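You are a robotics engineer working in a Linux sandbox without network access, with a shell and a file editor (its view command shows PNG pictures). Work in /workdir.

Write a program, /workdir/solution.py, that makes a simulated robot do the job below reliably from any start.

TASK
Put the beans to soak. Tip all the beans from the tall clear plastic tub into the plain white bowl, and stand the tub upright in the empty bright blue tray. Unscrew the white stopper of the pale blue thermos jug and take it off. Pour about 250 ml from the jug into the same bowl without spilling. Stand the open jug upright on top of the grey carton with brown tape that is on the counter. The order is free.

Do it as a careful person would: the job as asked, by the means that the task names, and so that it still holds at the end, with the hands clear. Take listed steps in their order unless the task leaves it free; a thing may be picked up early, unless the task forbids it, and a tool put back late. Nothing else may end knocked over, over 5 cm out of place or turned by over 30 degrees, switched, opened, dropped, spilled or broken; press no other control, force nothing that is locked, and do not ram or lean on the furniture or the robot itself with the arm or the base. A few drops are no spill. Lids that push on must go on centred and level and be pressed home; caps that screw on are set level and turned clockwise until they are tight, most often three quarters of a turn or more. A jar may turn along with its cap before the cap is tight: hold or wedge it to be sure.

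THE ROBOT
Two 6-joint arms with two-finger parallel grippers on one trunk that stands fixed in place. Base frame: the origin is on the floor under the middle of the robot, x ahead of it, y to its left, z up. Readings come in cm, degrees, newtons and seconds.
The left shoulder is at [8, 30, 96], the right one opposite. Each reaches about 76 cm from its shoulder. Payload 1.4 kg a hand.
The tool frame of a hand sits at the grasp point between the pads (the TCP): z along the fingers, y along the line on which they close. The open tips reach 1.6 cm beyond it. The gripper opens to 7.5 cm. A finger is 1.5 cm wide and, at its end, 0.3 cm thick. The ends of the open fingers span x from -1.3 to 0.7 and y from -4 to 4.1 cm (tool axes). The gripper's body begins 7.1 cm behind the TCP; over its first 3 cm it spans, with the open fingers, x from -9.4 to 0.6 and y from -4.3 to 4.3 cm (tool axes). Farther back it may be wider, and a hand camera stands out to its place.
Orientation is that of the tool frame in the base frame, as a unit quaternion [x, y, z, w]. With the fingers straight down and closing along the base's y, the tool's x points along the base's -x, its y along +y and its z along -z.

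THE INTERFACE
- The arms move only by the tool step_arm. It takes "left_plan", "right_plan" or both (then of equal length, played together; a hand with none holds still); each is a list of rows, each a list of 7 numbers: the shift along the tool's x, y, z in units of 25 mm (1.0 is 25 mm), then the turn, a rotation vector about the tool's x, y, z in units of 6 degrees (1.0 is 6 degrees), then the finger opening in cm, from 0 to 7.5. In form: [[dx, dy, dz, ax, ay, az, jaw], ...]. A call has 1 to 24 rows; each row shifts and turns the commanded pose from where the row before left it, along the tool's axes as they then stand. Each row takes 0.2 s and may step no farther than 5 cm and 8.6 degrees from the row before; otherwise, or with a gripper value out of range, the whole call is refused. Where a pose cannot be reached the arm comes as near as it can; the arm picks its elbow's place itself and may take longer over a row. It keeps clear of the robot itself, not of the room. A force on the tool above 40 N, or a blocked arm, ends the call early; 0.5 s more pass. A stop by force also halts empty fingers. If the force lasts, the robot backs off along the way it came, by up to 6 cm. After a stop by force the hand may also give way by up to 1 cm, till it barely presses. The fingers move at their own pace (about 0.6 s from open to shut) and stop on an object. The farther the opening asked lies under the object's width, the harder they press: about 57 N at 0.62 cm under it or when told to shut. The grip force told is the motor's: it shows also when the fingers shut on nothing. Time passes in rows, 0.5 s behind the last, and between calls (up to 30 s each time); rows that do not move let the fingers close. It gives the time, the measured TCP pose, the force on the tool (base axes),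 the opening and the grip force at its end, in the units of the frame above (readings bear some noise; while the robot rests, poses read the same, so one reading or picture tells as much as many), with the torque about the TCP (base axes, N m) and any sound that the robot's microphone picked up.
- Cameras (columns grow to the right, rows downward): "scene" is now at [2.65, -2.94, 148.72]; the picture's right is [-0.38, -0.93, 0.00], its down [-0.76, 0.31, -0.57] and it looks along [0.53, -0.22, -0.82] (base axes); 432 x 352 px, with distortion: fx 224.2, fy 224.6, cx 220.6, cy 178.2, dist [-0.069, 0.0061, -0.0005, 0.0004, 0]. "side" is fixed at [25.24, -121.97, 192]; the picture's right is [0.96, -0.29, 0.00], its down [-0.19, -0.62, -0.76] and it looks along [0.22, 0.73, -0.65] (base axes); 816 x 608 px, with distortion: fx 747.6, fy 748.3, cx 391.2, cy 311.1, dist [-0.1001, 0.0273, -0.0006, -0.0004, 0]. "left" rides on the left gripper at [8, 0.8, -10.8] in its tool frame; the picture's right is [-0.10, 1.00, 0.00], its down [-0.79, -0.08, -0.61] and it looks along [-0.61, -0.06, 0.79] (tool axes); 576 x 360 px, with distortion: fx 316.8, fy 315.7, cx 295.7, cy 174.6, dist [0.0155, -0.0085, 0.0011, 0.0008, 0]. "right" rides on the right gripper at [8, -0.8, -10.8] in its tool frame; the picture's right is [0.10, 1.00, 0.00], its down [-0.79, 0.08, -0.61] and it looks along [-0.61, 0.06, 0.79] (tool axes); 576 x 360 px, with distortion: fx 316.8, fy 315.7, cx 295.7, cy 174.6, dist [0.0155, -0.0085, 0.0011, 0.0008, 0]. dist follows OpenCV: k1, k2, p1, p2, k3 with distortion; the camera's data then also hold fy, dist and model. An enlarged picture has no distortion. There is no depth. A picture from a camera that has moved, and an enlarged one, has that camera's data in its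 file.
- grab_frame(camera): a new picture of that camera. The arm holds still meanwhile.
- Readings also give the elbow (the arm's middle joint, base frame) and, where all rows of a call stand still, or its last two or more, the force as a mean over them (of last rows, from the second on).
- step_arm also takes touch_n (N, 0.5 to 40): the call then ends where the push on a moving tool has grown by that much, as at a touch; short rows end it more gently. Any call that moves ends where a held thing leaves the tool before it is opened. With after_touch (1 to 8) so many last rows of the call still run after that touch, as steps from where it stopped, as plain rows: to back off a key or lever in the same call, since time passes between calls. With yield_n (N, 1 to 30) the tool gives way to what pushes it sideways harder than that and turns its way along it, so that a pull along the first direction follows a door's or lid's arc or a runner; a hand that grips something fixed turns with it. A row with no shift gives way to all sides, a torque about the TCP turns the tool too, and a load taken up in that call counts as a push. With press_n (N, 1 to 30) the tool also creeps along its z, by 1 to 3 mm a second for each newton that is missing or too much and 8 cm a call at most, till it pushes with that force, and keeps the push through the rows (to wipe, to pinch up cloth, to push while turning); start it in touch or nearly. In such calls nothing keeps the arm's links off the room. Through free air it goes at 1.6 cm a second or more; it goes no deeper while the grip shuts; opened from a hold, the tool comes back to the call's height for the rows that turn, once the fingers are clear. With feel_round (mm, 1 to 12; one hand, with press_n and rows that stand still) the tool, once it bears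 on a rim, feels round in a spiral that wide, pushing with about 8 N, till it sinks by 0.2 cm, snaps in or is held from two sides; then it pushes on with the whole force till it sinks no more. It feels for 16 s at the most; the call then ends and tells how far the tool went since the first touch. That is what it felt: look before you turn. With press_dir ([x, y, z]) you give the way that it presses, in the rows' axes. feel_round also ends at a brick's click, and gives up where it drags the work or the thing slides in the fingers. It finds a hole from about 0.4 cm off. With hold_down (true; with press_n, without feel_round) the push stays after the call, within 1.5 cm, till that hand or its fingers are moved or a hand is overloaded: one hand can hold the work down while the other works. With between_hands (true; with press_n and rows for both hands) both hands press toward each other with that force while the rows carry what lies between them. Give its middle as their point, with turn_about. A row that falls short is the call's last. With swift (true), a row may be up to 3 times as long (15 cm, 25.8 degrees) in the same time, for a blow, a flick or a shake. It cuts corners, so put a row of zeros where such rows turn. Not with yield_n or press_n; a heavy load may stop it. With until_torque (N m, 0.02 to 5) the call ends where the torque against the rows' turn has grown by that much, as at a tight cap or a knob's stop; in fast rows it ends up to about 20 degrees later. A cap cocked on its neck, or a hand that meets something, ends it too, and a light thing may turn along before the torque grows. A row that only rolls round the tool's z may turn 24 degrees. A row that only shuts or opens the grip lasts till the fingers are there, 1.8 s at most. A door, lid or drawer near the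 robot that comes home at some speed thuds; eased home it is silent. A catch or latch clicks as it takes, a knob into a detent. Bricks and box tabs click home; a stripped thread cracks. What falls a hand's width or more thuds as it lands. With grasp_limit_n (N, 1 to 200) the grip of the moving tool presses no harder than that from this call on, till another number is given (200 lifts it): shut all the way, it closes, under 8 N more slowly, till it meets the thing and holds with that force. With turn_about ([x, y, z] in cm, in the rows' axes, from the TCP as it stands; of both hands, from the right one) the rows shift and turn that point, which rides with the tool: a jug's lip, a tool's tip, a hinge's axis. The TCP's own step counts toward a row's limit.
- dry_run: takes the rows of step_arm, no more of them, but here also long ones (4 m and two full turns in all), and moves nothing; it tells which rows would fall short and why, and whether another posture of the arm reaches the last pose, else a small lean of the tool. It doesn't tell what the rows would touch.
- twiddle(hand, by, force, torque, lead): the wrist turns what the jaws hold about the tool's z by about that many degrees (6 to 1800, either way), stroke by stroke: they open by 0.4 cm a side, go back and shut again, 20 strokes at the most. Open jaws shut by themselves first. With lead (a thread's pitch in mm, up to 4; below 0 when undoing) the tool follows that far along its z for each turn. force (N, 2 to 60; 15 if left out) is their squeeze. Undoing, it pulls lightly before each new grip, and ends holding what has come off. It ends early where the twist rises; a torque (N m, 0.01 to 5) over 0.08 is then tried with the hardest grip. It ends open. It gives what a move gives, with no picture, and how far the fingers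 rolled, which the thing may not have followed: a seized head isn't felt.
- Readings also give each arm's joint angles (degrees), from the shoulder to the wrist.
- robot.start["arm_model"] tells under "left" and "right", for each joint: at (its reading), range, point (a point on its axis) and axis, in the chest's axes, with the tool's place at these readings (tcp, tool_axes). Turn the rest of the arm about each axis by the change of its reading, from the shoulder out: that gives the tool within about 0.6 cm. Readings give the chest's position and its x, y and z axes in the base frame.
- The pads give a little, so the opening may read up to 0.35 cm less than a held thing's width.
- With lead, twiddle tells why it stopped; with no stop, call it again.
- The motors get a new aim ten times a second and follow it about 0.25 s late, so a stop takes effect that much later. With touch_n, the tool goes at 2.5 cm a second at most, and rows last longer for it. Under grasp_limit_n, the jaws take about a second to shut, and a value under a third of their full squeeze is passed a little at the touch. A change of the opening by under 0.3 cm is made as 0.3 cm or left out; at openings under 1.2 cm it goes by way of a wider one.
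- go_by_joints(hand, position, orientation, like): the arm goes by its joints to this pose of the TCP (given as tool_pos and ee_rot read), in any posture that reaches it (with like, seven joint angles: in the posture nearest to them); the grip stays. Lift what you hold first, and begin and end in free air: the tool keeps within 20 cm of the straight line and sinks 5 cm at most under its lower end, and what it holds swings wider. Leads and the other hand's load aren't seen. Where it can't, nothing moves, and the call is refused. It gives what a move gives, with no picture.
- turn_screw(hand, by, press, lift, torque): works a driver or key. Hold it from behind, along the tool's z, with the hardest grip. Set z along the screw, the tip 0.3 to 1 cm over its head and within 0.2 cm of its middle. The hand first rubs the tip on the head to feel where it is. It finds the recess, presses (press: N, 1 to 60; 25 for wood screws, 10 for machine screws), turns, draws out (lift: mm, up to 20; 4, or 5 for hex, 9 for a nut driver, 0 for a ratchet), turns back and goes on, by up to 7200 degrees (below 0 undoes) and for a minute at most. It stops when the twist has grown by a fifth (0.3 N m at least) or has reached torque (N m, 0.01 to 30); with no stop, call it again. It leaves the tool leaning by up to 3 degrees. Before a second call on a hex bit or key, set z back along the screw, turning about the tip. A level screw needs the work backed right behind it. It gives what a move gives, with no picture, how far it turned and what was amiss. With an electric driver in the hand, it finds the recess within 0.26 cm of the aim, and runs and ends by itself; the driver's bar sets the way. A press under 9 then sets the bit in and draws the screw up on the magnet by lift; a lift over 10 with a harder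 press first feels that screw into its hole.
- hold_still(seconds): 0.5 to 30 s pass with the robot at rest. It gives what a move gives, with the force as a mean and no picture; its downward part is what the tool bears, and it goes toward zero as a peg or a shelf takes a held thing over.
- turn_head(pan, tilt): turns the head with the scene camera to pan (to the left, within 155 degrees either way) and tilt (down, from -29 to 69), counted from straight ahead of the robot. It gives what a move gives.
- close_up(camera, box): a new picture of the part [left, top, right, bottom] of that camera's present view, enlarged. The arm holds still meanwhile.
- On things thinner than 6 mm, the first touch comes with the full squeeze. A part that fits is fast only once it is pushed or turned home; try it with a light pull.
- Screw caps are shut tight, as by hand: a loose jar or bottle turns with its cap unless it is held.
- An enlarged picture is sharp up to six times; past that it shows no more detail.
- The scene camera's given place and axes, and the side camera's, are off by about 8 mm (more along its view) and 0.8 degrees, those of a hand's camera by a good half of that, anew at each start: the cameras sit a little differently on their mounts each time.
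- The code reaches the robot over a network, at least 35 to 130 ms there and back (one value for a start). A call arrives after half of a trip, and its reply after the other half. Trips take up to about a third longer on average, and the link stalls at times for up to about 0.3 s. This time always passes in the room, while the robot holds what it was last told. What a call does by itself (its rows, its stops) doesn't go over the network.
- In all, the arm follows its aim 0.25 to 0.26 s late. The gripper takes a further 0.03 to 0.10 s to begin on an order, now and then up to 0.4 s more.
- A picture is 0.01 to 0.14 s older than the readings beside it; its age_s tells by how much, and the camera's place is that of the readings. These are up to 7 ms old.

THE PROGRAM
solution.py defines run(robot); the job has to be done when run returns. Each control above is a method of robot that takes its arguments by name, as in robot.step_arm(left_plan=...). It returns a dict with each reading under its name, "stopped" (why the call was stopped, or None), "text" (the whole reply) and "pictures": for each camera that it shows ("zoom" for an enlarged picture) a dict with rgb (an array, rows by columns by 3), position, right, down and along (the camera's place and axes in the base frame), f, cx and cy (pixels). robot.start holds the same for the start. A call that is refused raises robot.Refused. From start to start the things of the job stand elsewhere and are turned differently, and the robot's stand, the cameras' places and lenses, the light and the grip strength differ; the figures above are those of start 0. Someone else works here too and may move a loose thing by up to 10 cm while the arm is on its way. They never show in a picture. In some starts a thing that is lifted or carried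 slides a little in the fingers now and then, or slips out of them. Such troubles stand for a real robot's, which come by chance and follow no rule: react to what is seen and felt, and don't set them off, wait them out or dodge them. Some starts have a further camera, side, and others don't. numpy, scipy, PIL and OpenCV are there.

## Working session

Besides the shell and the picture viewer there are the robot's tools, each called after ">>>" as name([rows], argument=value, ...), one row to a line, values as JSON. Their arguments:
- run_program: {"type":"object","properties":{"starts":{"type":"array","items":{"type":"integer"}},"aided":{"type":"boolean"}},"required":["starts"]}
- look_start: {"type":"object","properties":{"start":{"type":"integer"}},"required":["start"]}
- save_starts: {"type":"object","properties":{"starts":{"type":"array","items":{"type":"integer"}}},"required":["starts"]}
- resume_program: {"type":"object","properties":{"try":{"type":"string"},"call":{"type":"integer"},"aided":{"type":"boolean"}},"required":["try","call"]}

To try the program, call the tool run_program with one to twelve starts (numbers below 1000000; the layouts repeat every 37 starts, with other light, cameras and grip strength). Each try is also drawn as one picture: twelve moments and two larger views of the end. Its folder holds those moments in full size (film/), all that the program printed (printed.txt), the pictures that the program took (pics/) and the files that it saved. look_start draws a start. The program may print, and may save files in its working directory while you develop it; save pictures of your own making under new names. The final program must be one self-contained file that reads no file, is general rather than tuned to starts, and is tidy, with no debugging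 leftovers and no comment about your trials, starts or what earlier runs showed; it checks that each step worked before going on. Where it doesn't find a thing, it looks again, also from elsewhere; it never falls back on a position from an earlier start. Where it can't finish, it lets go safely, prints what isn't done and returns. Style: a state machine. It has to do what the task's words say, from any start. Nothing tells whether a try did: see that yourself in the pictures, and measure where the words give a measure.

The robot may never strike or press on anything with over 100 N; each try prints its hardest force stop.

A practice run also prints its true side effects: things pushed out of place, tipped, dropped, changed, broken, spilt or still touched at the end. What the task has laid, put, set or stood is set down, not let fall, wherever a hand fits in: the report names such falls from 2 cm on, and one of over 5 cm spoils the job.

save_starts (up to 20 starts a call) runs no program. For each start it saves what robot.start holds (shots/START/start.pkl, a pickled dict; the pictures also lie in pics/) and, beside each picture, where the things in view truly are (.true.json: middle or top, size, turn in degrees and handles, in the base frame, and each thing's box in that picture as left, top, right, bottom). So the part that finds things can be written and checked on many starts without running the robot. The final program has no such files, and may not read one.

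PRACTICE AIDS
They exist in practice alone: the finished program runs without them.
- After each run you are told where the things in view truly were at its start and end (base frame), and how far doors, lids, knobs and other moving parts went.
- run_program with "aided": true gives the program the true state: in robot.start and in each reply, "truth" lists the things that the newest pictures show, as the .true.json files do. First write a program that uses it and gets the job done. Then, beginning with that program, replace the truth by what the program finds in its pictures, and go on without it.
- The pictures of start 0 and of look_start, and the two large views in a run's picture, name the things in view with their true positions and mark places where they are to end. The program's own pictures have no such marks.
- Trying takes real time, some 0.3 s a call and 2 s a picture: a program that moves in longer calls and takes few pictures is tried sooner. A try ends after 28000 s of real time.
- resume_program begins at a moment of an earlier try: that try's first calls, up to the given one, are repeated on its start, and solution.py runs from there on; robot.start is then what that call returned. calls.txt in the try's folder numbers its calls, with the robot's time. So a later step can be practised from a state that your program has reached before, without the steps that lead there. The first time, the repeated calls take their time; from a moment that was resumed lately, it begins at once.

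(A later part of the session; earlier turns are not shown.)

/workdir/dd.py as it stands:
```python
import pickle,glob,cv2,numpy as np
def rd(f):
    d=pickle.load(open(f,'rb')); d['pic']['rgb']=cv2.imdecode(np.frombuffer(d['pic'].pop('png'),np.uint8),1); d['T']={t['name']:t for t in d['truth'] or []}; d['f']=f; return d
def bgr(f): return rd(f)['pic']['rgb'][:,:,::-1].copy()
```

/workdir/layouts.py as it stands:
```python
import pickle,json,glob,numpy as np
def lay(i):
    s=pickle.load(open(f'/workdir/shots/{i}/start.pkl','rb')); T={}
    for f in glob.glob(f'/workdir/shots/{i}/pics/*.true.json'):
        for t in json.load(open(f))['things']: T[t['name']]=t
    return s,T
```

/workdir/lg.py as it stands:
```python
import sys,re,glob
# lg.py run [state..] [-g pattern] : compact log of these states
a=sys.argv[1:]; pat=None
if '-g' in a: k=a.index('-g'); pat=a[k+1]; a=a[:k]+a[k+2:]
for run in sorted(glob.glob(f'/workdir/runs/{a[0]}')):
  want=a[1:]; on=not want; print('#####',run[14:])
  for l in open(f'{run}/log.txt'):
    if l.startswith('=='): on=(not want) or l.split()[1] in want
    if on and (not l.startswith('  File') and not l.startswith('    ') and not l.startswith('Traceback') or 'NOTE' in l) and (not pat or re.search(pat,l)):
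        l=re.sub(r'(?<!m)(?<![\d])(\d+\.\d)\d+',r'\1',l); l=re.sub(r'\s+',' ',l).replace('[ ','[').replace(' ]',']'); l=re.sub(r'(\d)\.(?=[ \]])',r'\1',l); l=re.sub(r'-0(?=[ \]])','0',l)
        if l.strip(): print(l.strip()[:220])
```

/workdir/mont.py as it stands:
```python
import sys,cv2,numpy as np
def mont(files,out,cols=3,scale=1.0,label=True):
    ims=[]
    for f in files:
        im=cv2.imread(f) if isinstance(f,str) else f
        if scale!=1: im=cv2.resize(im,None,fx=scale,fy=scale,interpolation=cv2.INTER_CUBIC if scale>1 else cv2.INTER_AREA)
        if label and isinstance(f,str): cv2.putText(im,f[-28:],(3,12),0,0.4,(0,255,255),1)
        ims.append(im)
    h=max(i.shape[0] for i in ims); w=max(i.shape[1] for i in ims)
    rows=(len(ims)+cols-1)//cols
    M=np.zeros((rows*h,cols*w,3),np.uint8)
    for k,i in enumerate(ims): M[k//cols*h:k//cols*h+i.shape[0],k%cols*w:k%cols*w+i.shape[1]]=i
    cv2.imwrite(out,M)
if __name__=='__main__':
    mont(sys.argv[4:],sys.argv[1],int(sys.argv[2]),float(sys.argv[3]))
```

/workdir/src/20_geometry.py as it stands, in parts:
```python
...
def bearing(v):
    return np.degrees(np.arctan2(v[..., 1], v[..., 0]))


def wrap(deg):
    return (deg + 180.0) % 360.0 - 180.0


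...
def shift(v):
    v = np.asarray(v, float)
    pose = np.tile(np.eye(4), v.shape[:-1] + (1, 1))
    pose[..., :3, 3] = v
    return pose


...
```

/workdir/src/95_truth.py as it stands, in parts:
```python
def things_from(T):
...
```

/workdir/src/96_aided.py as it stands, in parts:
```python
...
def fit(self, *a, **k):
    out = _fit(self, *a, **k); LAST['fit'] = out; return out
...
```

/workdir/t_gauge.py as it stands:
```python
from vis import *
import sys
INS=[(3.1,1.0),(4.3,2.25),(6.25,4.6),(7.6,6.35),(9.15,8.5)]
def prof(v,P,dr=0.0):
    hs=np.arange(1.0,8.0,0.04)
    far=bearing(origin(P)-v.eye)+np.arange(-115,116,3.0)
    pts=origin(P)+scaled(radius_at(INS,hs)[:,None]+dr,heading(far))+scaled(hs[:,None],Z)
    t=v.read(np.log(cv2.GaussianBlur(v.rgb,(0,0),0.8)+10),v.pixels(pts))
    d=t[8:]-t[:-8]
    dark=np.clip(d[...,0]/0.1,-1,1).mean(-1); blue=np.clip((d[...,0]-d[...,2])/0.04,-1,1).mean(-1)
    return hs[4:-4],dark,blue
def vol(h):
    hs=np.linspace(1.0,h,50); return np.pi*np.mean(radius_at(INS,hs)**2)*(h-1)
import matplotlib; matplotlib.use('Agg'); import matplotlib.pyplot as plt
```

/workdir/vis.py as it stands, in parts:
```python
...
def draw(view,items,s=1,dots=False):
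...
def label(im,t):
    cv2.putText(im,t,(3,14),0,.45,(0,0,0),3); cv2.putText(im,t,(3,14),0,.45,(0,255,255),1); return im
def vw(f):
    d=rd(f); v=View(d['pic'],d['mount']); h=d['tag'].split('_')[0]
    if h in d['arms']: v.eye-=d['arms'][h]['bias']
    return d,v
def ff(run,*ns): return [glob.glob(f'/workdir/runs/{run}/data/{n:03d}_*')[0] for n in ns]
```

```bash
cd /workdir && sed -i '$d' t_gauge.py && cat >> t_gauge.py <<'EOF'
if __name__=='__main__':
  for run in sys.argv[1:]:
    fs=sorted(glob.glob(f'runs/{run}/data/*water*'))[:37]
    print(run)
    for k,f in enumerate(fs):
        d,v=vw(f); P0=shift(d['things']['bowl'][0])
        if k%3==0 or k<1: P,m=v.fit(bowl_outline,P0,(1.5,1.5,1.0,0,0,0),8.5*Z)
        hs,dark,blue=prof(v,P); s=(dark+blue)/2; i=s.argmax(); s2=s[abs(hs-hs[i])>.6].max()
        print(f"t{d['T'].get('thermos jug',{}).get('tilt')} m{m:.2f} z{P[2,3]-85:.1f} h{hs[i]:.2f} {vol(hs[i]):3.0f} d{dark[i]:.2f} b{blue[i]:.2f} 2nd {s2:.2f}",end='\n' if k%3==2 else ' | ')
EOF
python t_gauge.py 018_start1 018_start4 019_start1 019_start4
```

```text
018_start1
t44 m0.83 z0.0 h1.16   5 d0.61 b0.03 2nd -0.02 | t44 m0.83 z0.0 h1.16   5 d0.62 b0.01 2nd -0.02 | t51 m0.83 z0.0 h1.16   5 d0.62 b0.03 2nd 0.05
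t51 m0.95 z0.2 h1.16   5 d0.69 b0.02 2nd 0.06 | t57 m0.95 z0.2 h1.16   5 d0.71 b0.03 2nd 0.05 | t57 m0.95 z0.2 h1.16   5 d0.71 b0.03 2nd 0.03
t61 m0.90 z0.2 h1.16   5 d0.69 b-0.00 2nd 0.05 | t61 m0.90 z0.2 h1.16   5 d0.70 b0.02 2nd 0.06 | t64 m0.90 z0.2 h1.16   5 d0.65 b0.02 2nd 0.01
t64 m0.81 z0.1 h1.16   5 d0.64 b0.05 2nd 0.02 | t67 m0.81 z0.1 h1.16   5 d0.60 b0.05 2nd 0.00 | t67 m0.81 z0.1 h1.16   5 d0.58 b0.03 2nd 0.01
t70 m0.84 z0.1 h1.16   5 d0.58 b-0.00 2nd 0.01 | t70 m0.84 z0.1 h1.16   5 d0.60 b0.02 2nd 0.01 | t71 m0.84 z0.1 h1.16   5 d0.63 b0.02 2nd 0.02
t71 m0.76 z-0.0 h1.16   5 d0.57 b0.05 2nd 0.02 | t74 m0.76 z-0.0 h1.16   5 d0.66 b0.01 2nd 0.04 | t74 m0.76 z-0.0 h1.16   5 d0.65 b0.07 2nd 0.04
t76 m0.77 z0.1 h1.16   5 d0.80 b0.01 2nd 0.05 | t76 m0.77 z0.1 h1.16   5 d0.77 b0.05 2nd 0.06 | t78 m0.77 z0.1 h1.16   5 d0.83 b0.02 2nd 0.09
t78 m0.77 z0.2 h1.16   5 d0.85 b0.08 2nd 0.05 | t80 m0.77 z0.2 h1.16   5 d0.85 b0.04 2nd 0.09 | t80 m0.77 z0.2 h1.16   5 d0.84 b0.07 2nd 0.10
t82 m0.77 z0.2 h1.16   5 d0.87 b0.05 2nd 0.10 | t82 m0.77 z0.2 h1.16   5 d0.87 b0.08 2nd 0.10 | t84 m0.77 z0.2 h1.16   5 d0.92 b0.02 2nd 0.10
t84 m0.76 z0.2 h1.16   5 d0.92 b0.03 2nd 0.11 | t87 m0.76 z0.2 h1.16   5 d0.92 b0.07 2nd 0.11 | t87 m0.76 z0.2 h1.16   5 d0.94 b0.08 2nd 0.13
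t45 m0.78 z0.1 h1.16   5 d0.64 b0.05 2nd -0.03 | 018_start4
t46 m0.90 z0.2 h1.16   5 d0.75 b0.05 2nd 0.06 | t46 m0.90 z0.2 h1.16   5 d0.72 b0.02 2nd 0.06 | t53 m0.90 z0.2 h1.16   5 d0.73 b0.02 2nd 0.07
t53 m0.90 z0.2 h1.16   5 d0.72 b0.03 2nd 0.06 | t60 m0.90 z0.2 h1.16   5 d0.72 b0.02 2nd 0.07 | t60 m0.90 z0.2 h1.16   5 d0.71 b-0.02 2nd 0.07
t64 m0.89 z0.2 h1.16   5 d0.73 b0.05 2nd 0.07 | t64 m0.89 z0.2 h1.16   5 d0.71 b0.06 2nd 0.07 | t68 m0.89 z0.2 h1.16   5 d0.73 b0.04 2nd 0.09
t68 m0.87 z0.2 h1.16   5 d0.71 b0.07 2nd 0.07 | t71 m0.87 z0.2 h1.16   5 d0.70 b0.01 2nd 0.06 | t71 m0.87 z0.2 h1.16   5 d0.70 b0.06 2nd 0.06
t73 m0.82 z0.1 h1.20   6 d0.71 b0.05 2nd 0.06 | t73 m0.82 z0.1 h1.20   6 d0.69 b0.02 2nd 0.07 | t75 m0.82 z0.1 h1.20   6 d0.70 b0.02 2nd 0.06
t75 m0.81 z0.1 h1.20   6 d0.70 b0.02 2nd 0.07 | t77 m0.81 z0.1 h1.20   6 d0.71 b0.02 2nd 0.06 | t77 m0.81 z0.1 h1.16   5 d0.69 b0.06 2nd 0.06
t79 m0.79 z0.1 h1.16   5 d0.65 b0.06 2nd 0.02 | t79 m0.79 z0.1 h1.16   5 d0.64 b0.03 2nd 0.02 | t81 m0.79 z0.1 h1.20   6 d0.57 b0.05 2nd 0.00
t81 m0.78 z0.2 h1.16   5 d0.62 b0.04 2nd -0.01 | t83 m0.78 z0.2 h1.16   5 d0.58 b0.06 2nd 0.00 | t83 m0.78 z0.2 h1.16   5 d0.58 b0.04 2nd -0.01
t85 m0.75 z-0.5 h1.16   5 d0.27 b0.09 2nd 0.00 | t85 m0.75 z-0.5 h1.16   5 d0.25 b0.08 2nd 0.00 | t87 m0.75 z-0.5 h1.16   5 d0.38 b0.12 2nd 0.02
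t87 m0.75 z-0.5 h1.16   5 d0.35 b0.06 2nd 0.02 | t90 m0.75 z-0.5 h1.16   5 d0.53 b0.11 2nd 0.04 | t90 m0.75 z-0.5 h1.24   8 d0.76 b0.80 2nd 0.08
t47 m0.82 z0.2 h1.48  17 d1.00 b1.00 2nd 0.09 | t0 m0.82 z0.2 h1.60  22 d0.95 b1.00 2nd 0.12 | t0 m0.82 z0.2 h1.60  22 d0.72 b0.79 2nd 0.09
t0 m0.55 z0.1 h1.64  23 d0.60 b0.61 2nd 0.16 | t0 m0.55 z0.1 h1.48  17 d0.47 b0.64 2nd 0.13 | t0 m0.55 z0.1 h1.68  25 d0.81 b0.57 2nd 0.12
t0 m0.54 z-0.3 h1.60  22 d0.52 b0.63 2nd 0.12 | 019_start1
t82 m0.77 z-0.1 h1.16   5 d0.63 b0.05 2nd -0.01 | t82 m0.77 z-0.1 h1.16   5 d0.59 b0.03 2nd -0.00 | t82 m0.77 z-0.1 h1.16   5 d0.57 b0.01 2nd -0.01
t85 m0.77 z-0.0 h1.16   5 d0.46 b0.05 2nd -0.01 | t85 m0.77 z-0.0 h1.16   5 d0.42 b0.03 2nd -0.01 | t85 m0.77 z-0.0 h1.16   5 d0.41 b0.03 2nd -0.01
t88 m0.74 z0.0 h1.16   5 d0.40 b0.08 2nd 0.01 | t88 m0.74 z0.0 h1.16   5 d0.40 b0.05 2nd 0.02 | t88 m0.74 z0.0 h1.16   5 d0.41 b0.04 2nd 0.01
t92 m0.72 z0.0 h1.16   5 d0.72 b0.03 2nd 0.06 | t91 m0.72 z0.0 h1.64  23 d0.82 b0.94 2nd 0.05 | t91 m0.72 z0.0 h1.88  34 d0.92 b0.99 2nd 0.04
t95 m0.72 z0.0 h2.00  41 d0.87 b0.92 2nd 0.19 | t95 m0.72 z0.0 h3.28 127 d0.98 b0.99 2nd 0.20 | t95 m0.72 z0.0 h3.60 155 d0.82 b0.95 2nd 0.04
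t98 m0.71 z0.0 h3.72 166 d0.89 b0.96 2nd 0.22 | t98 m0.71 z0.0 h4.36 234 d0.85 b0.89 2nd 0.10 | t98 m0.71 z0.0 h4.52 253 d0.77 b0.87 2nd 0.11
t101 m0.74 z-0.0 h4.60 262 d0.79 b0.87 2nd 0.12 | t101 m0.74 z-0.0 h5.12 330 d0.82 b0.83 2nd 0.10 | t101 m0.74 z-0.0 h5.28 353 d0.79 b0.82 2nd 0.17
t105 m0.74 z-0.0 h5.28 353 d0.66 b0.79 2nd 0.20 | t105 m0.74 z-0.0 h5.48 383 d0.65 b0.82 2nd 0.20 | t105 m0.74 z-0.0 h5.56 395 d0.76 b0.81 2nd 0.21
t107 m0.76 z0.0 h5.60 401 d0.75 b0.85 2nd 0.24 | t107 m0.76 z0.0 h5.72 420 d0.72 b0.83 2nd 0.20 | t107 m0.76 z0.0 h5.80 433 d0.87 b0.84 2nd 0.25
t110 m0.68 z-0.0 h5.96 459 d0.66 b0.87 2nd 0.09 | t110 m0.68 z-0.0 h6.00 466 d0.67 b0.86 2nd 0.20 | t110 m0.68 z-0.0 h6.04 473 d0.67 b0.82 2nd 0.17
t114 m0.64 z-0.2 h6.08 480 d0.55 b0.70 2nd 0.19 | t113 m0.64 z-0.2 h6.16 493 d0.70 b0.75 2nd 0.19 | t113 m0.64 z-0.2 h6.00 466 d0.70 b0.75 2nd 0.18
t116 m0.57 z-0.0 h6.08 480 d0.56 b0.57 2nd 0.20 | t116 m0.57 z-0.0 h6.12 486 d0.57 b0.57 2nd 0.19 | t116 m0.57 z-0.0 h6.04 473 d0.57 b0.55 2nd 0.24
t58 m0.95 z0.1 h5.88 446 d1.00 b1.00 2nd 0.18 | 019_start4
t82 m0.86 z0.0 h1.20   6 d0.71 b0.02 2nd 0.06 | t82 m0.86 z0.0 h1.20   6 d0.69 b0.04 2nd 0.04 | t82 m0.86 z0.0 h1.20   6 d0.70 b0.01 2nd 0.05
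t85 m0.80 z0.0 h1.20   6 d0.62 b0.03 2nd 0.01 | t85 m0.80 z0.0 h1.20   6 d0.59 b0.05 2nd -0.00 | t85 m0.80 z0.0 h1.20   6 d0.63 b0.01 2nd 0.00
t88 m0.74 z-0.6 h1.16   5 d0.26 b0.09 2nd 0.00 | t88 m0.74 z-0.6 h1.16   5 d0.28 b0.06 2nd 0.00 | t88 m0.74 z-0.6 h1.16   5 d0.26 b0.05 2nd -0.00
t92 m0.74 z-0.6 h1.16   5 d0.43 b0.17 2nd 0.04 | t92 m0.74 z-0.6 h2.36  61 d0.93 b0.97 2nd 0.27 | t92 m0.74 z-0.6 h2.80  90 d0.88 b0.94 2nd 0.12
t95 m0.78 z0.1 h2.88  95 d0.81 b0.96 2nd 0.09 | t95 m0.78 z0.1 h3.88 182 d0.84 b0.97 2nd 0.17 | t95 m0.78 z0.1 h4.20 216 d0.79 b0.94 2nd 0.09
t98 m0.81 z0.1 h4.24 220 d0.74 b0.98 2nd 0.17 | t98 m0.81 z0.1 h4.72 277 d0.73 b1.00 2nd 0.22 | t98 m0.81 z0.1 h5.00 314 d0.86 b1.00 2nd 0.17
t101 m0.85 z0.1 h5.04 319 d0.81 b0.97 2nd 0.20 | t101 m0.85 z0.1 h5.48 383 d0.72 b0.99 2nd 0.21 | t101 m0.85 z0.1 h5.56 395 d0.75 b1.00 2nd 0.22
t104 m0.88 z0.1 h5.60 401 d0.79 b0.96 2nd 0.25 | t104 m0.88 z0.1 h5.80 433 d0.81 b1.00 2nd 0.19 | t104 m0.88 z0.1 h5.84 439 d0.77 b1.00 2nd 0.28
t107 m0.82 z0.1 h5.88 446 d0.72 b0.97 2nd 0.21 | t107 m0.82 z0.1 h5.92 452 d0.73 b0.99 2nd 0.18 | t107 m0.82 z0.1 h6.16 493 d0.86 b1.00 2nd 0.19
t110 m0.76 z0.1 h6.28 515 d0.98 b0.99 2nd 0.19 | t110 m0.76 z0.1 h6.36 529 d0.99 b1.00 2nd 0.13 | t110 m0.76 z0.1 h6.40 536 d1.00 b1.00 2nd 0.13
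t113 m0.68 z0.3 h6.40 536 d0.78 b0.80 2nd 0.09 | t113 m0.68 z0.3 h6.44 544 d0.78 b0.85 2nd 0.13 | t113 m0.68 z0.3 h6.28 515 d0.63 b0.84 2nd 0.13
t113 m0.65 z0.2 h6.32 522 d0.48 b0.73 2nd 0.07 | t113 m0.65 z0.2 h6.40 536 d0.47 b0.73 2nd 0.08 | t113 m0.65 z0.2 h6.36 529 d0.49 b0.77 2nd 0.09
t60 m0.90 z0.1 h6.24 508 d1.00 b1.00 2nd 0.14 | 
```

```bash
cd /workdir && python lg.py '018_start2' survey turn_jug hold_jug | cut -c1-170 | head -60; python lg.py 019_start5 unscrew | cut -c1-200
```

```text
##### 018_start2
== survey 4
#2 inspect jug m0.75 [44.7 1.9 86.2] y180 t2.4 guess [-0.3 0.4 1.2] t0.0 true [43.1 2.4 85] y-160 t0
#3 inspect jug m0.56 [44.8 2 84.8] y169 t1.4 guess [-10.7 0.5 -0.2] t0.0 true [43.1 2.4 85] y-160 t0
#5 inspect bowl m0.96 [43.2 -28.3 85] y149 t0.8 guess [-0.3 0.2 0] t0.0 true [42.4 -27.8 85] y-86 t0
#6 inspect bowl m0.57 [95.7 25.9 85.1] y-163 t2.8 guess [-4.8 0.4 0.1] t0.0 true [42.4 -27.8 85] y-86 t0
#7 inspect bowl m0.32 [76.4 17.6 85.1] y-162 t2.0 guess [1.4 -0.4 0.1] t0.0 true [42.4 -27.8 85] y-86 t0
#9 inspect tray m0.95 [82.4 -27.3 85] y88 t1.1 guess [-0.1 -0.3 0] t0.0 true [81.1 -26 85] y-91 tNone
#10 inspect tray m0.81 [78.2 -25.5 88] y87 t1.4 guess [4.7 1.5 3] t0.0 true [81.1 -26 85] y-91 tNone
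#11 inspect tray m0.75 [87.4 -29.3 81.9] y88 t1.1 guess [-4.1 -2.3 -3.1] t0.0 true [81.1 -26 85] y-91 tNone
#13 inspect carton m0.76 [74.6 13.6 85.4] y90 t1.5 guess [-0.4 0.1 0.4] t0.0 true [72.7 14.5 85] y91 t0
#14 inspect carton m0.46 [76.6 21.6 84] y87 t1.0 guess [0.1 -0.9 -1] t0.0 true [72.7 14.5 85] y91 t0
#15 inspect carton m0.49 [75.5 8.5 84.6] y90 t1.6 guess [-1 4 -0.4] t0.0 true [72.7 14.5 85] y91 t0
#17 inspect tub m0.92 [39.1 -47.2 84.5] y131 t1.2 guess [0.1 -0.7 -0.5] t0.0 true [38.5 -46.5 85] y23 t0
#18 inspect tub m0.39 [73.7 -63.8 82.4] y139 t2.5 guess [1.7 -2.3 -2.6] t0.0 true [38.5 -46.5 85] y23 t0
#19 inspect tub m0.47 [81.6 -81.4 81.8] y137 t0.5 guess [0.6 -3.4 -3.2] t0.0 true [38.5 -46.5 85] y23 t0
standing jug [45.2 0.8 85] -180
standing bowl [43.5 -29.4 85] 149
standing tray [82.7 -28.4 85] 88
standing carton [74.8 12.3 85] 90
standing tub [39.4 -48.1 85] 131
== turn_jug 24
== hold_jug 24
[25 27] l travel at [56.9 8.5 97.2] err [0 0.1 0.7] [0 -1 0] W 0.0 op 5.0
[26 28] l settle at [56.9 8.3 96.2] err [0 -0.1 -0.3] [0 0 0] W 0.0 op 5.0
#21 sight handle m0.38 off [4.9 -5.1 0.4] rot [-2 -4 7] bias [0 0 0] jug [45.9, 3.4, 97.1] y20 t0 stopper [43.1, 2.4, 109.3] y20 t0
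[28 30] l glide at [57.7 5.4 94] err [0.8 1 -1] [0 1 1] W 0.0 op 4.9
[30 32] l settle at [56.8 4.1 94.9] err [-0.1 -0.3 -0.1] [0 0 0] W 0.0 op 4.9
#22 sight handle m0.40 off [-0.8 0.4 2.4] rot [0 1 -4] bias [-5.2 -4.9 0.4] jug [44.2, 0.8, 97.1] y7 t0 stopper [41.2, 0.5, 109.3] y7 t0
[32 34] l glide at [56.5 -0.4 94.8] err [-0.4 0.2 -0.1] [1 0 0] W 0.0 op 4.9
[33 35] l settle at [56.7 -0.7 95.1] err [-0.2 -0.1 0.1] [0 0 0] W 0.0 op 5.0
#23 sight handle m0.27 off [1.8 0.3 -0.8] rot [-1 2 -4] bias [-4.8 -4.1 2.8] jug [44.2, -2.8, 97.1] y-16 t0 stopper [41.3, -2.0, 109.3] y-16 t0
<run_path>.Setback: the left hand does not see what it reaches for
##### 019_start5
== unscrew 36
[37 40] r travel at [40.1 8.8 112.7] err [0 -0.7 0.1] [0 0 0] W 0.0 op 7.4
[39 42] r settle at [40.2 9.8 112.4] err [0 0.2 -0.2] [0 0 0] W 0.0 op 7.4
#24 sight knob m0.60 off [-0.2 0.2 2.4] rot [4 -4 -1] bias [0 0 0] jug [45.0, 18.6, 97.1] y104 t0 stopper [45.7, 15.7, 109.3] y104 t0
[41 44] r glide at [42.6 12.7 111.7] err [-0.2 0.1 0.6] [1 -1 0] W 0.0 op 7.4
[42 44] r settle at [42.8 12.6 111.3] err [0 0.1 0.1] [0 0 0] W 0.0 op 7.4
#25 sight knob m0.56 off [0.1 0.3 -0.2] rot [4 -5 0] bias [-0.3 0 2.4] jug [45.0, 18.6, 97.1] y104 t0 stopper [45.7, 15.7, 109.3] y104 t0
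[44 46] r glide at [46.2 16.4 111.3] err [0.2 0 0.1] [0 0 0] W 0.0 op 7.4
[44 46] r settle at [46.2 16.4 111.3] err [0.2 0 0.1] [0 0 0] W 0.0 op 7.4
#26 sight knob m0.51 off [-0.1 0.6 -0.2] rot [4 -5 -2] bias [-0.5 0.2 2.2] jug [45.0, 18.6, 97.1] y104 t0 stopper [45.7, 15.7, 109.3] y104 t0
[46 48] r hop at [46.3 16.4 111.5] err [0.3 0.1 0.4] [0 0 0] W 0.0 op 7.4
[49 50] r settle at [46 16.5 110.4] err [0 0.1 -0.7] [-1 0 0] W 0.0 op 7.4
#27 sight knob m0.50 off [0 0 0.2] rot [5 -6 -2] bias [-1 0.5 2] jug [45.0, 18.6, 97.1] y104 t0 stopper [45.7, 15.7, 109.3] y104 t0
[51 51] r hop at [46.1 16.5 110.3] err [0 0.1 -0.9] [0 0 0] W 0.0 op 7.4
[52 53] r set_jaw at [46.3 16.3 110.4] err [0.2 -0.1 -0.8] [0 0 0] W 0.0 op 3.5
[53 54] r relax at [46.3 16.3 110.3] err [0 0 -0.1] [0 0 0] W 0.0 op 3.5
[54 56] r follow at [47 16.7 110] err [0.9 0.1 -2.8] [-3 -1 -2] W 0.0 op 3.5
[56 57] r relax at [46.8 16.7 109.9] err [0 0 0] [0 0 0] W 0.0 op 3.5
[57 59] r set_jaw at [46.8 16.8 109.9] err [0 0 0] [0 0 0] W 0.0 op 7.4
[58 60] r glide at [46 13.6 112] err [0.1 0.1 -0.7] [-1 0 0] W 0.0 op 7.4
[59 63] r follow at [43.3 15.5 113] err [0.1 -0.3 0.3] [1 0 0] W 0.0 op 7.4
[60 64] r glide at [43.3 15.7 111.7] err [0.2 -0.1 0.3] [0 0 0] W 0.0 op 7.4
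[60 64] r settle at [43.3 15.7 111.7] err [0.2 -0.1 0.3] [0 0 0] W 0.0 op 7.4
#28 sight knob m0.49 off [-0.2 -0.5 -0.2] rot [6 -5 7] bias [-1 0.5 2.2] jug [45.1, 18.5, 97.1] y104 t0 stopper [45.9, 15.6, 109.4] y143 t0
[62 65] r glide at [45.7 16 111.4] err [-0.4 -0.1 0.2] [0 0 0] W 0.0 op 7.4
[63 66] r settle at [46.2 16.1 111.4] err [0.1 -0.1 0.2] [0 0 0] W 0.0 op 7.4
#29 sight knob m0.48 off [0.3 -0.1 0] rot [8 -5 1] bias [-1.1 0 2] jug [45.1, 18.5, 97.1] y104 t0 stopper [45.9, 15.6, 109.4] y143 t0
[65 68] r set_jaw at [45.9 16 111.4] err [0.1 -0.2 0.2] [-1 0 0] W 0.0 op 3.2
[66 69] r relax at [45.9 16 111.4] err [0 0 0] [-1 0 0] W 0.0 op 3.1
[67 72] r follow at [47.5 16.9 111.6] err [0.7 0.6 -2.3] [-2 -3 -1] W 0.0 op 3.1
[69 74] r relax at [47.5 17 111.5] err [0 0 0] [0 -1 0] W 0.0 op 3.0
[70 76] r set_jaw at [47.5 17 111.1] err [0 0.1 -0.3] [0 0 0] W 0.0 op 7.4
[71 77] r glide at [45.9 13.7 112] err [0 0.3 -0.7] [-1 0 0] W 0.0 op 7.4
[72 80] r follow at [43.3 15.4 112.9] err [0.1 -0.4 0.3] [0 0 0] W 0.0 op 7.4
[73 81] r glide at [43.3 15.6 111.5] err [0.2 -0.2 0.1] [0 0 0] W 0.0 op 7.4
[73 81] r settle at [43.3 15.6 111.5] err [0.2 -0.2 0.1] [0 0 0] W 0.0 op 7.4
#30 sight knob m0.49 off [-0.1 0 0.2] rot [8 -7 4] bias [-0.8 0 2] jug [45.2, 18.5, 97.1] y105 t0 stopper [46.0, 15.6, 109.5] y-136 t0
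[75 82] r glide at [45.9 16 111.6] err [-0.2 -0.2 0.4] [1 0 0] W 0.0 op 7.4
[76 83] r settle at [46 16.2 111.2] err [-0.1 0.1 0] [0 0 0] W 0.0 op 7.4
#31 sight knob m0.47 off [0 -0.1 -0.2] rot [8 -7 4] bias [-0.9 0 2.3] jug [45.2, 18.5, 97.1] y105 t0 stopper [46.0, 15.6, 109.5] y-136 t0
[78 85] r set_jaw at [46.1 16.1 111.5] err [0 -0.2 0.1] [-2 0 0] W 0.0 op 3.2
[79 86] r relax at [46 16.1 111.5] err [-0.1 0 0.1] [-1 0 0] W 0.0 op 3.1
[80 89] r follow at [48.1 17.2 113.4] err [0.7 0.2 -0.6] [-1 -4 -1] W 0.0 op 3.0
[81 91] r glide at [48.2 17.2 111.9] err [1 0.3 -3.3] [-3 -1 0] W 0.0 op 3.0
[83 92] r relax at [48.2 17.3 111.9] err [-0.1 0.1 0.1] [0 -2 1] W 0.0 op 2.8
[84 94] r set_jaw at [48.2 17.3 111.8] err [-0.1 0.1 0] [0 0 0] W 0.0 op 7.4
[85 95] r glide at [46.1 13.9 112] err [0.2 0.4 -0.6] [-1 0 0] W 0.0 op 7.4
[86 98] r follow at [43.2 15.5 112.8] err [0.1 -0.3 0.2] [0 0 0] W 0.0 op 7.4
[87 99] r glide at [43.3 15.7 111.3] err [0.1 -0.1 -0.1] [0 0 0] W 0.0 op 7.4
[87 99] r settle at [43.3 15.7 111.3] err [0.1 -0.1 -0.1] [0 0 0] W 0.0 op 7.4
#32 sight knob m0.49 off [0.2 0 0.3] rot [8 -8 3] bias [-0.8 -0.1 2] jug [45.4, 18.4, 97.2] y106 t1 stopper [46.3, 15.5, 109.6] y-65 t1
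[89 101] r glide at [46 16.2 111.5] err [-0.1 0.1 0.4] [1 0 0] W 0.0 op 7.4
[90 101] r settle at [46 16.2 111.4] err [-0.1 0 0.2] [0 0 0] W 0.0 op 7.4
#33 sight knob m0.45 off [0.2 0 -0.2] rot [9 -8 1] bias [-0.6 -0.1 2.4] jug [45.4, 18.4, 97.2] y106 t1 stopper [46.3, 15.5, 109.6] y-65 t1
[92 103] r hop at [46 16.1 111.5] err [-0.2 -0.1 0.3] [0 0 0] W 0.0 op 7.4
[93 104] r settle at [46 16.2 111.2] err [-0.1 0 0] [0 0 0] W 0.0 op 7.4
#34 sight knob m0.47 off [-0.1 0.1 -0.1] rot [8 -8 2] bias [-0.4 -0.1 2.2] jug [45.4, 18.4, 97.2] y106 t1 stopper [46.3, 15.6, 109.6] y-65 t1
[95 105] r set_jaw at [46.2 16 111.4] err [0 -0.1 0.2] [-2 0 0] W 0.0 op 3.2
[96 106] r relax at [46.1 15.9 111.5] err [-0.1 0 0.1] [-1 0 1] W 0.0 op 3.1
[97 110] r follow at [48.2 17.2 114.5] err [-0.3 -0.2 0.5] [1 -5 -1] W 0.0 op 3.0
[98 111] r glide at [48.9 17.7 109.8] err [0.6 0.5 -5.3] [-6 2 1] W 0.0 op 3.0
<run_path>.Setback: the right hand has no good grip on the knob
```

```bash
cd /workdir && for r in runs/01[5-9]*; do echo "## $r"; grep -h "sight" $r/log.txt | sed -E 's/ +/ /g; s/\[ /[/g; s/ \]/]/g; s/\.([] ])/\1/g; s/-0([] ])/0\1/g' | awk '{ $2=""; print }' | sed -E 's/ bias.*//; s/ off / /; s/ rot / /' | awk '{k=$2; if(k!=p){n=0}; n++; p=k; if(n<=3) printf "%s; ", $0} END{print ""}'; done | cut -c1-700
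```

```text
## runs/015_start0

## runs/016_start0
#22  knob m0.64 [1 0 1.4] [1 -6 0]; #23  knob m0.57 [-0.2 -0.1 -0.2] [1 -6 0]; #24  knob m0.49 [-0.4 -0.2 -0.2] [2 -7 -1]; #36  handle m0.51 [2.8 1.4 2] [-1 8 4]; #37  handle m0.40 [-1.3 -0.6 -1.6] [0 1 2]; #38  handle m0.39 [1.8 -0.1 -0.6] [-1 -2 7]; #41  knob m0.31 [-2.6 5.2 -1] [4 1 -2]; #42  knob m0.60 [1.4 0.4 -0.1] [3 3 0]; #43  knob m0.46 [-0.2 -0.1 0.2] [2 3 0]; seen  self.eyes.sight(arm, PARTS[part], thing.pose, reach); File  line 1434, in sight; try:  _sight(self, arm, part, pose, reach); File  line 1107, in sight; 
## runs/016_start1
#22  handle m0.45 [0.8 -1.7 1.1] [2 -2 0]; #23  handle m0.46 [-1.6 0.3 -0.7] [3 -2 3]; #24  handle m0.47 [0.5 0.1 0] [3 -3 1]; #27  knob m0.66 [0.1 0.1 2.3] [-2 -4 2]; #28  knob m0.62 [0 -0.1 -0.4] [-3 -4 -3]; #29  knob m0.52 [-0.1 0.1 -0.1] [-2 -4 1]; seen  self.eyes.sight(arm, PARTS[part], thing.pose, reach); File  line 1434, in sight; try:  _sight(self, arm, part, pose, reach); File  line 1107, in sight; 
## runs/016_start14
#22  knob m0.55 [-1.1 0.4 0.1] [3 1 -3]; #23  knob m0.54 [0 0 0] [2 0 4]; #24  knob m0.49 [0.1 -0.1 0.1] [1 0 0]; #34  handle m0.42 [1 -0.6 -0.1] [5 -3 -1]; #35  handle m0.47 [-0.2 0 0] [5 -2 -1]; #36  handle m0.46 [1.1 0 -0.1] [4 -2 -4]; #39  knob m0.59 [1.1 -2.4 -0.2] [-3 -1 -2]; #40  knob m0.54 [-0.1 0.3 0.1] [-3 -1 -2]; #41  knob m0.51 [-0.4 0.3 0] [-2 1 -1]; seen  self.eyes.sight(arm, PARTS[part], thing.pose, reach); File  line 1434, in sight; try:  _sight(self, arm, part, pose, reach); File  line 1107, in sight; 
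## runs/017_start1
#22  handle m0.53 [0.1 -0.8 0.3] [4 -2 2]; #23  handle m0.54 [0 -0.1 0] [4 -1 3]; #24  handle m0.43 [0.2 0.1 -0.1] [3 -3 -2]; #25  knob m0.61 [0 0.3 2.2] [-2 -4 -2]; #26  knob m0.58 [-0.2 -0.1 -0.2] [-2 -4 -1]; #27  knob m0.56 [0.1 0 -0.2] [-2 -4 2]; 
## runs/017_start2
#21  handle m0.55 [-0.9 -1.4 -0.4] [0 -2 3]; #22  handle m0.60 [-0.1 -0.1 0.2] [0 -1 3]; #23  handle m0.47 [0 -0.3 0.3] [0 -4 3]; #24  knob m0.63 [0.1 2.2 1.3] [2 -3 5]; #25  knob m0.62 [-0.2 0.4 -0.2] [2 -2 2]; #26  knob m0.56 [-0.1 0.3 -0.1] [2 -3 0]; 
## runs/017_start4
#22  handle m0.54 [-0.6 0.4 -0.7] [2 3 4]; #23  handle m0.57 [0.2 -0.1 0.1] [2 1 3]; #24  handle m0.47 [0.2 -0.1 0.2] [2 1 3]; #25  knob m0.51 [1 0.4 0.3] [1 -2 3]; #26  knob m0.61 [-0.2 0.2 -0.1] [0 0 0]; #27  knob m0.56 [-0.1 0 0] [0 -3 2]; seen  self.eyes.sight(arm, PARTS[part], thing.pose, reach); File  line 1434, in sight; try:  _sight(self, arm, part, pose, reach); File  line 1107, in sight; 
## runs/018_start1
#22  handle m0.56 [0.3 -0.8 0.4] [4 -2 2]; #23  handle m0.55 [-0.1 0 -0.1] [3 -1 3]; #24  handle m0.47 [0 0.1 0] [3 -3 -1]; #25  knob m0.61 [-0.1 0.2 2.2] [-2 -4 -3]; #26  knob m0.62 [0.1 0 -0.2] [-2 -3 0]; #27  knob m0.56 [0 0.1 -0.2] [-1 -4 -2]; 
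## runs/018_start2
#21  handle m0.38 [4.9 -5.1 0.4] [-2 -4 7]; #22  handle m0.40 [-0.8 0.4 2.4] [0 1 -4]; #23  handle m0.27 [1.8 0.3 -0.8] [-1 2 -4]; seen  self.eyes.sight(arm, PARTS[part], thing.pose, reach); File  line 1450, in sight; try:  _sight(self, arm, part, pose, reach); File  line 1122, in sight; 
## runs/018_start4
#22  handle m0.49 [-0.5 0.3 -0.7] [2 -1 3]; #23  handle m0.56 [-0.3 -0.1 0.1] [2 2 4]; #24  handle m0.44 [0.1 -0.1 0.2] [2 -1 -3]; #25  knob m0.55 [0.6 0.7 0.3] [-1 -1 2]; #26  knob m0.60 [0.1 0.4 0.1] [1 -1 1]; #27  knob m0.52 [-0.2 0 0] [0 -4 0]; #92  tub m0.46 [-0.6 -1.5 -0.5] [-2 1 2]; #93  tub m0.52 [-0.8 0.4 -0.2] [-3 1 1]; #94  tub m0.56 [0 -0.1 0] [-2 1 -2]; 
## runs/019_start1
#22  handle m0.54 [0.2 -0.8 0.4] [4 0 3]; #23  handle m0.57 [0.1 -0.1 0] [3 -1 3]; #24  handle m0.44 [0.3 0.1 0.1] [4 -4 0]; #25  knob m0.63 [-0.1 0.1 2.3] [-2 -3 -2]; #26  knob m0.59 [0 0 -0.2] [-2 -4 -2]; #27  knob m0.55 [0 0.1 -0.2] [-2 -4 -2]; 
## runs/019_start4
#22  handle m0.49 [-0.7 0.2 -0.6] [2 1 3]; #23  handle m0.55 [-0.3 -0.1 0] [2 2 4]; #24  handle m0.48 [0.2 -0.1 0.2] [2 0 3]; #25  knob m0.55 [0.5 0.8 0.2] [-1 0 2]; #26  knob m0.60 [0.1 0.4 0.1] [0 -1 1]; #27  knob m0.55 [-0.2 0 0] [0 -4 -1]; #98  tub m0.45 [-0.4 -1.6 -0.7] [-3 1 -1]; #99  tub m0.55 [-0.7 0.5 -0.1] [-3 1 1]; #100  tub m0.55 [0 -0.1 0] [-2 1 3]; 
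## runs/019_start5
#21  handle m0.52 [-1 -0.9 0.9] [-1 -1 3]; #22  handle m0.55 [0.1 0 -0.1] [-1 -2 3]; #23  handle m0.45 [0.1 0.3 -0.1] [-1 -3 3]; #24  knob m0.60 [-0.2 0.2 2.4] [4 -4 -1]; #25  knob m0.56 [0.1 0.3 -0.2] [4 -5 0]; #26  knob m0.51 [-0.1 0.6 -0.2] [4 -5 -2]; 
```

```bash
cd /workdir && python -c "
from vis import *
ims=[]
for f in ff('019_start5',27,29,34):
    d,v=vw(f); ims.append(label(draw(v,[(d['seen'],top_outline,(0,255,0))],1),f[-20:]))
d,v=vw(ff('018_start2',2)[0]); ims.append(draw(v,[(d['seen'],jug_outline,(0,255,0))],1)); 
mont(ims,'pics/m.png',2)
"
```

```text
(no output)
```

View /workdir/pics/m.png

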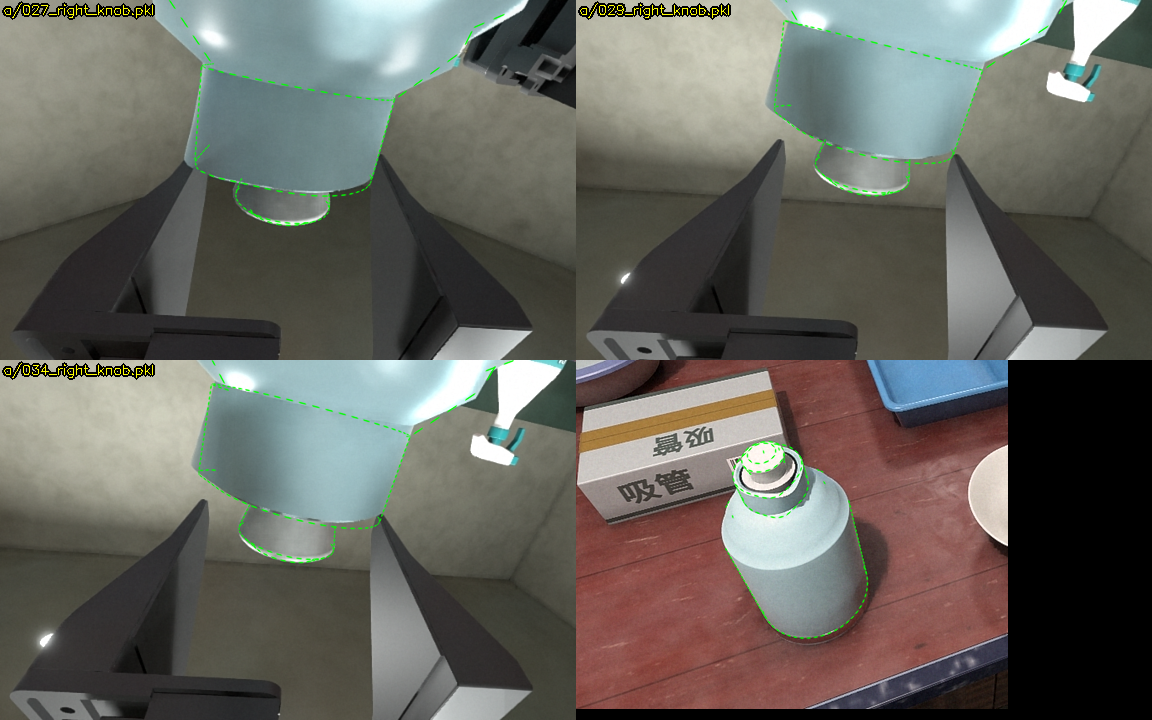

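```bash
cd /workdir && cat layouts.py | head -20; python -c "
from vis import *
for s in range(37):
    T=lay(s); j=things_from(T)['jug']
    a=wrap(j.yaw+180-bearing(j.at-np.array([2.6,-3,0])))
    print(s,round(a),end=' | ')
"; cat t_plan.py
```

```text
import pickle,json,glob,numpy as np
def lay(i):
    s=pickle.load(open(f'/workdir/shots/{i}/start.pkl','rb')); T={}
    for f in glob.glob(f'/workdir/shots/{i}/pics/*.true.json'):
        for t in json.load(open(f))['things']: T[t['name']]=t
    return s,T
import time,sys
exec(''.join(open(f'src/{n}.py').read() for n in ['10_head','20_geometry','30_room','40_linkage','50_plans','95_truth']))
from layouts import lay
np.set_printoptions(precision=0,suppress=True)
L,R=Linkage('left'),Linkage('right')
free=lambda at,r: np.ones(len(at),bool)
eye=np.array([2.6,0,149.])
for i in map(int,sys.argv[1:]) if sys.argv[1:] else range(37):
    s,T=lay(i); th=things_from(T); t0=time.time()
    S=lambda *skip:[x for n,t in th.items() if n not in skip for x in solids_of(n,t)]
    o=f'{i}: '
    try:
        cs=[]
        for A in (L,R):
            ld=jug_load(np.eye(4),handle_grasp(A,np.eye(4)),13.)
            cs.append(pour_options(A,ld,th['bowl'],S('jug'),eye)[1].min()+carton_options(A,replace(ld,weight=10.5),th['carton'],S('jug'))[1].min())
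        o+='%.1f/%.1f '%tuple(cs); H,U=(L,R) if cs[0]<=cs[1]+.3 else (R,L); o+=H.hand[0]
        for k in range(5):
            j=th['jug']; c=hold_cost(H,U,j.at[None],np.array([j.yaw]),S('jug'))[0]
            if c<1.2: break
            g,path=plan_jug_move(H,U,j,S('jug'),free)
            th['jug']=Thing(np.array([*origin(path[-1])[:2],85]),bearing(path[-1][:3,0]))
        o+=f' m{k} c{c:.1f}'
        j=th['jug']; g=handle_grasp(H,j.pose)
        st=plan_strokes(U,j.at,S('jug')+solids_of('jug',j)[3:]+H.as_solids(g,2)); o+=' str %.0f %.0f'%(st[0],st[2]-st[1])
        kg=knob_grasp(j.at,0,st[0]); sl=Load(inverse(kg)@shift(j.at+22*Z),STOPPER_POINTS)
        sp=plan_stopper_place(U,sl,S()+H.as_solids(g,2),free); th['stopper']=Thing(np.array([*origin(sp)[:2],85])); o+=f' stop {origin(sp)[:2]}'
        ld=jug_load(j.pose,g,13.)
        a,b=pour_options(H,ld,th['bowl'],S('jug'),eye); p=a[cheapest(b,'pour')]; o+=' pour %.0f %.1f'%(bearing((p[0]@ld.pose)[:3,2]),b.min())
        H.route(backed(g,0,3),backed(p[0],0,3),S('jug')+FURNITURE,2,ld)
        ld.weight=10.5
        a,b=carton_options(H,ld,th['carton'],S('jug')); c=a[cheapest(b,'carton')]; o+=f' cart {origin(inverse(th["carton"].pose)@c@ld.pose)[:2]}'
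        H.route(backed(p[0],0,3),backed(c,0,4),S('jug')+FURNITURE,2,ld)
        jp=c@ld.pose; th['jug']=Thing(origin(jp),bearing(jp[:3,0]))
        A,g=plan_tub_grasp([R,L],th['tub'],[lambda A,l:tipping_options(A,l,th['bowl'],S('tub')),lambda A,l:tray_options(A,l,th['tray'],S('tub'))],S('tub'))
        ld=tub_load(shift(th['tub'].at)@spin(Z,yaw_of(g)),g)
        o+=' | '+A.hand[0]+' p%.0f sw%.0f'%(np.degrees(np.arcsin(-g[2,2])),yaw_of(g)-bearing(origin(g)-A.root))
        a,b=tipping_options(A,ld,th['bowl'],S('tub')); k=np.argmin(b); o+=' tip %.1f'%b[k]+f' {A.solve(a[k,0])[3:]}{A.solve(a[k,-1])[3:]}'
        A.route(backed(g,0,5),a[k,0],S('tub')+FURNITURE,7.5,ld)
        a2,b=tray_options(A,ld,th['tray'],S('tub')); k2=np.argmin(b); o+=' tray %.1f'%b[k2]
        A.route(a[k,0],a2[k2,0],S('tub')+FURNITURE,7.5,ld)
    except Setback as e: o+=' !!! '+str(e)
    print(o,'t%.0f'%(time.time()-t0))Traceback (most recent call last):
  File "<string>", line 4, in <module>
    T=lay(s); j=things_from(T)['jug']
                ~~~~~~~~~~~~~~^^^^^^^
KeyError: 'jug'
```

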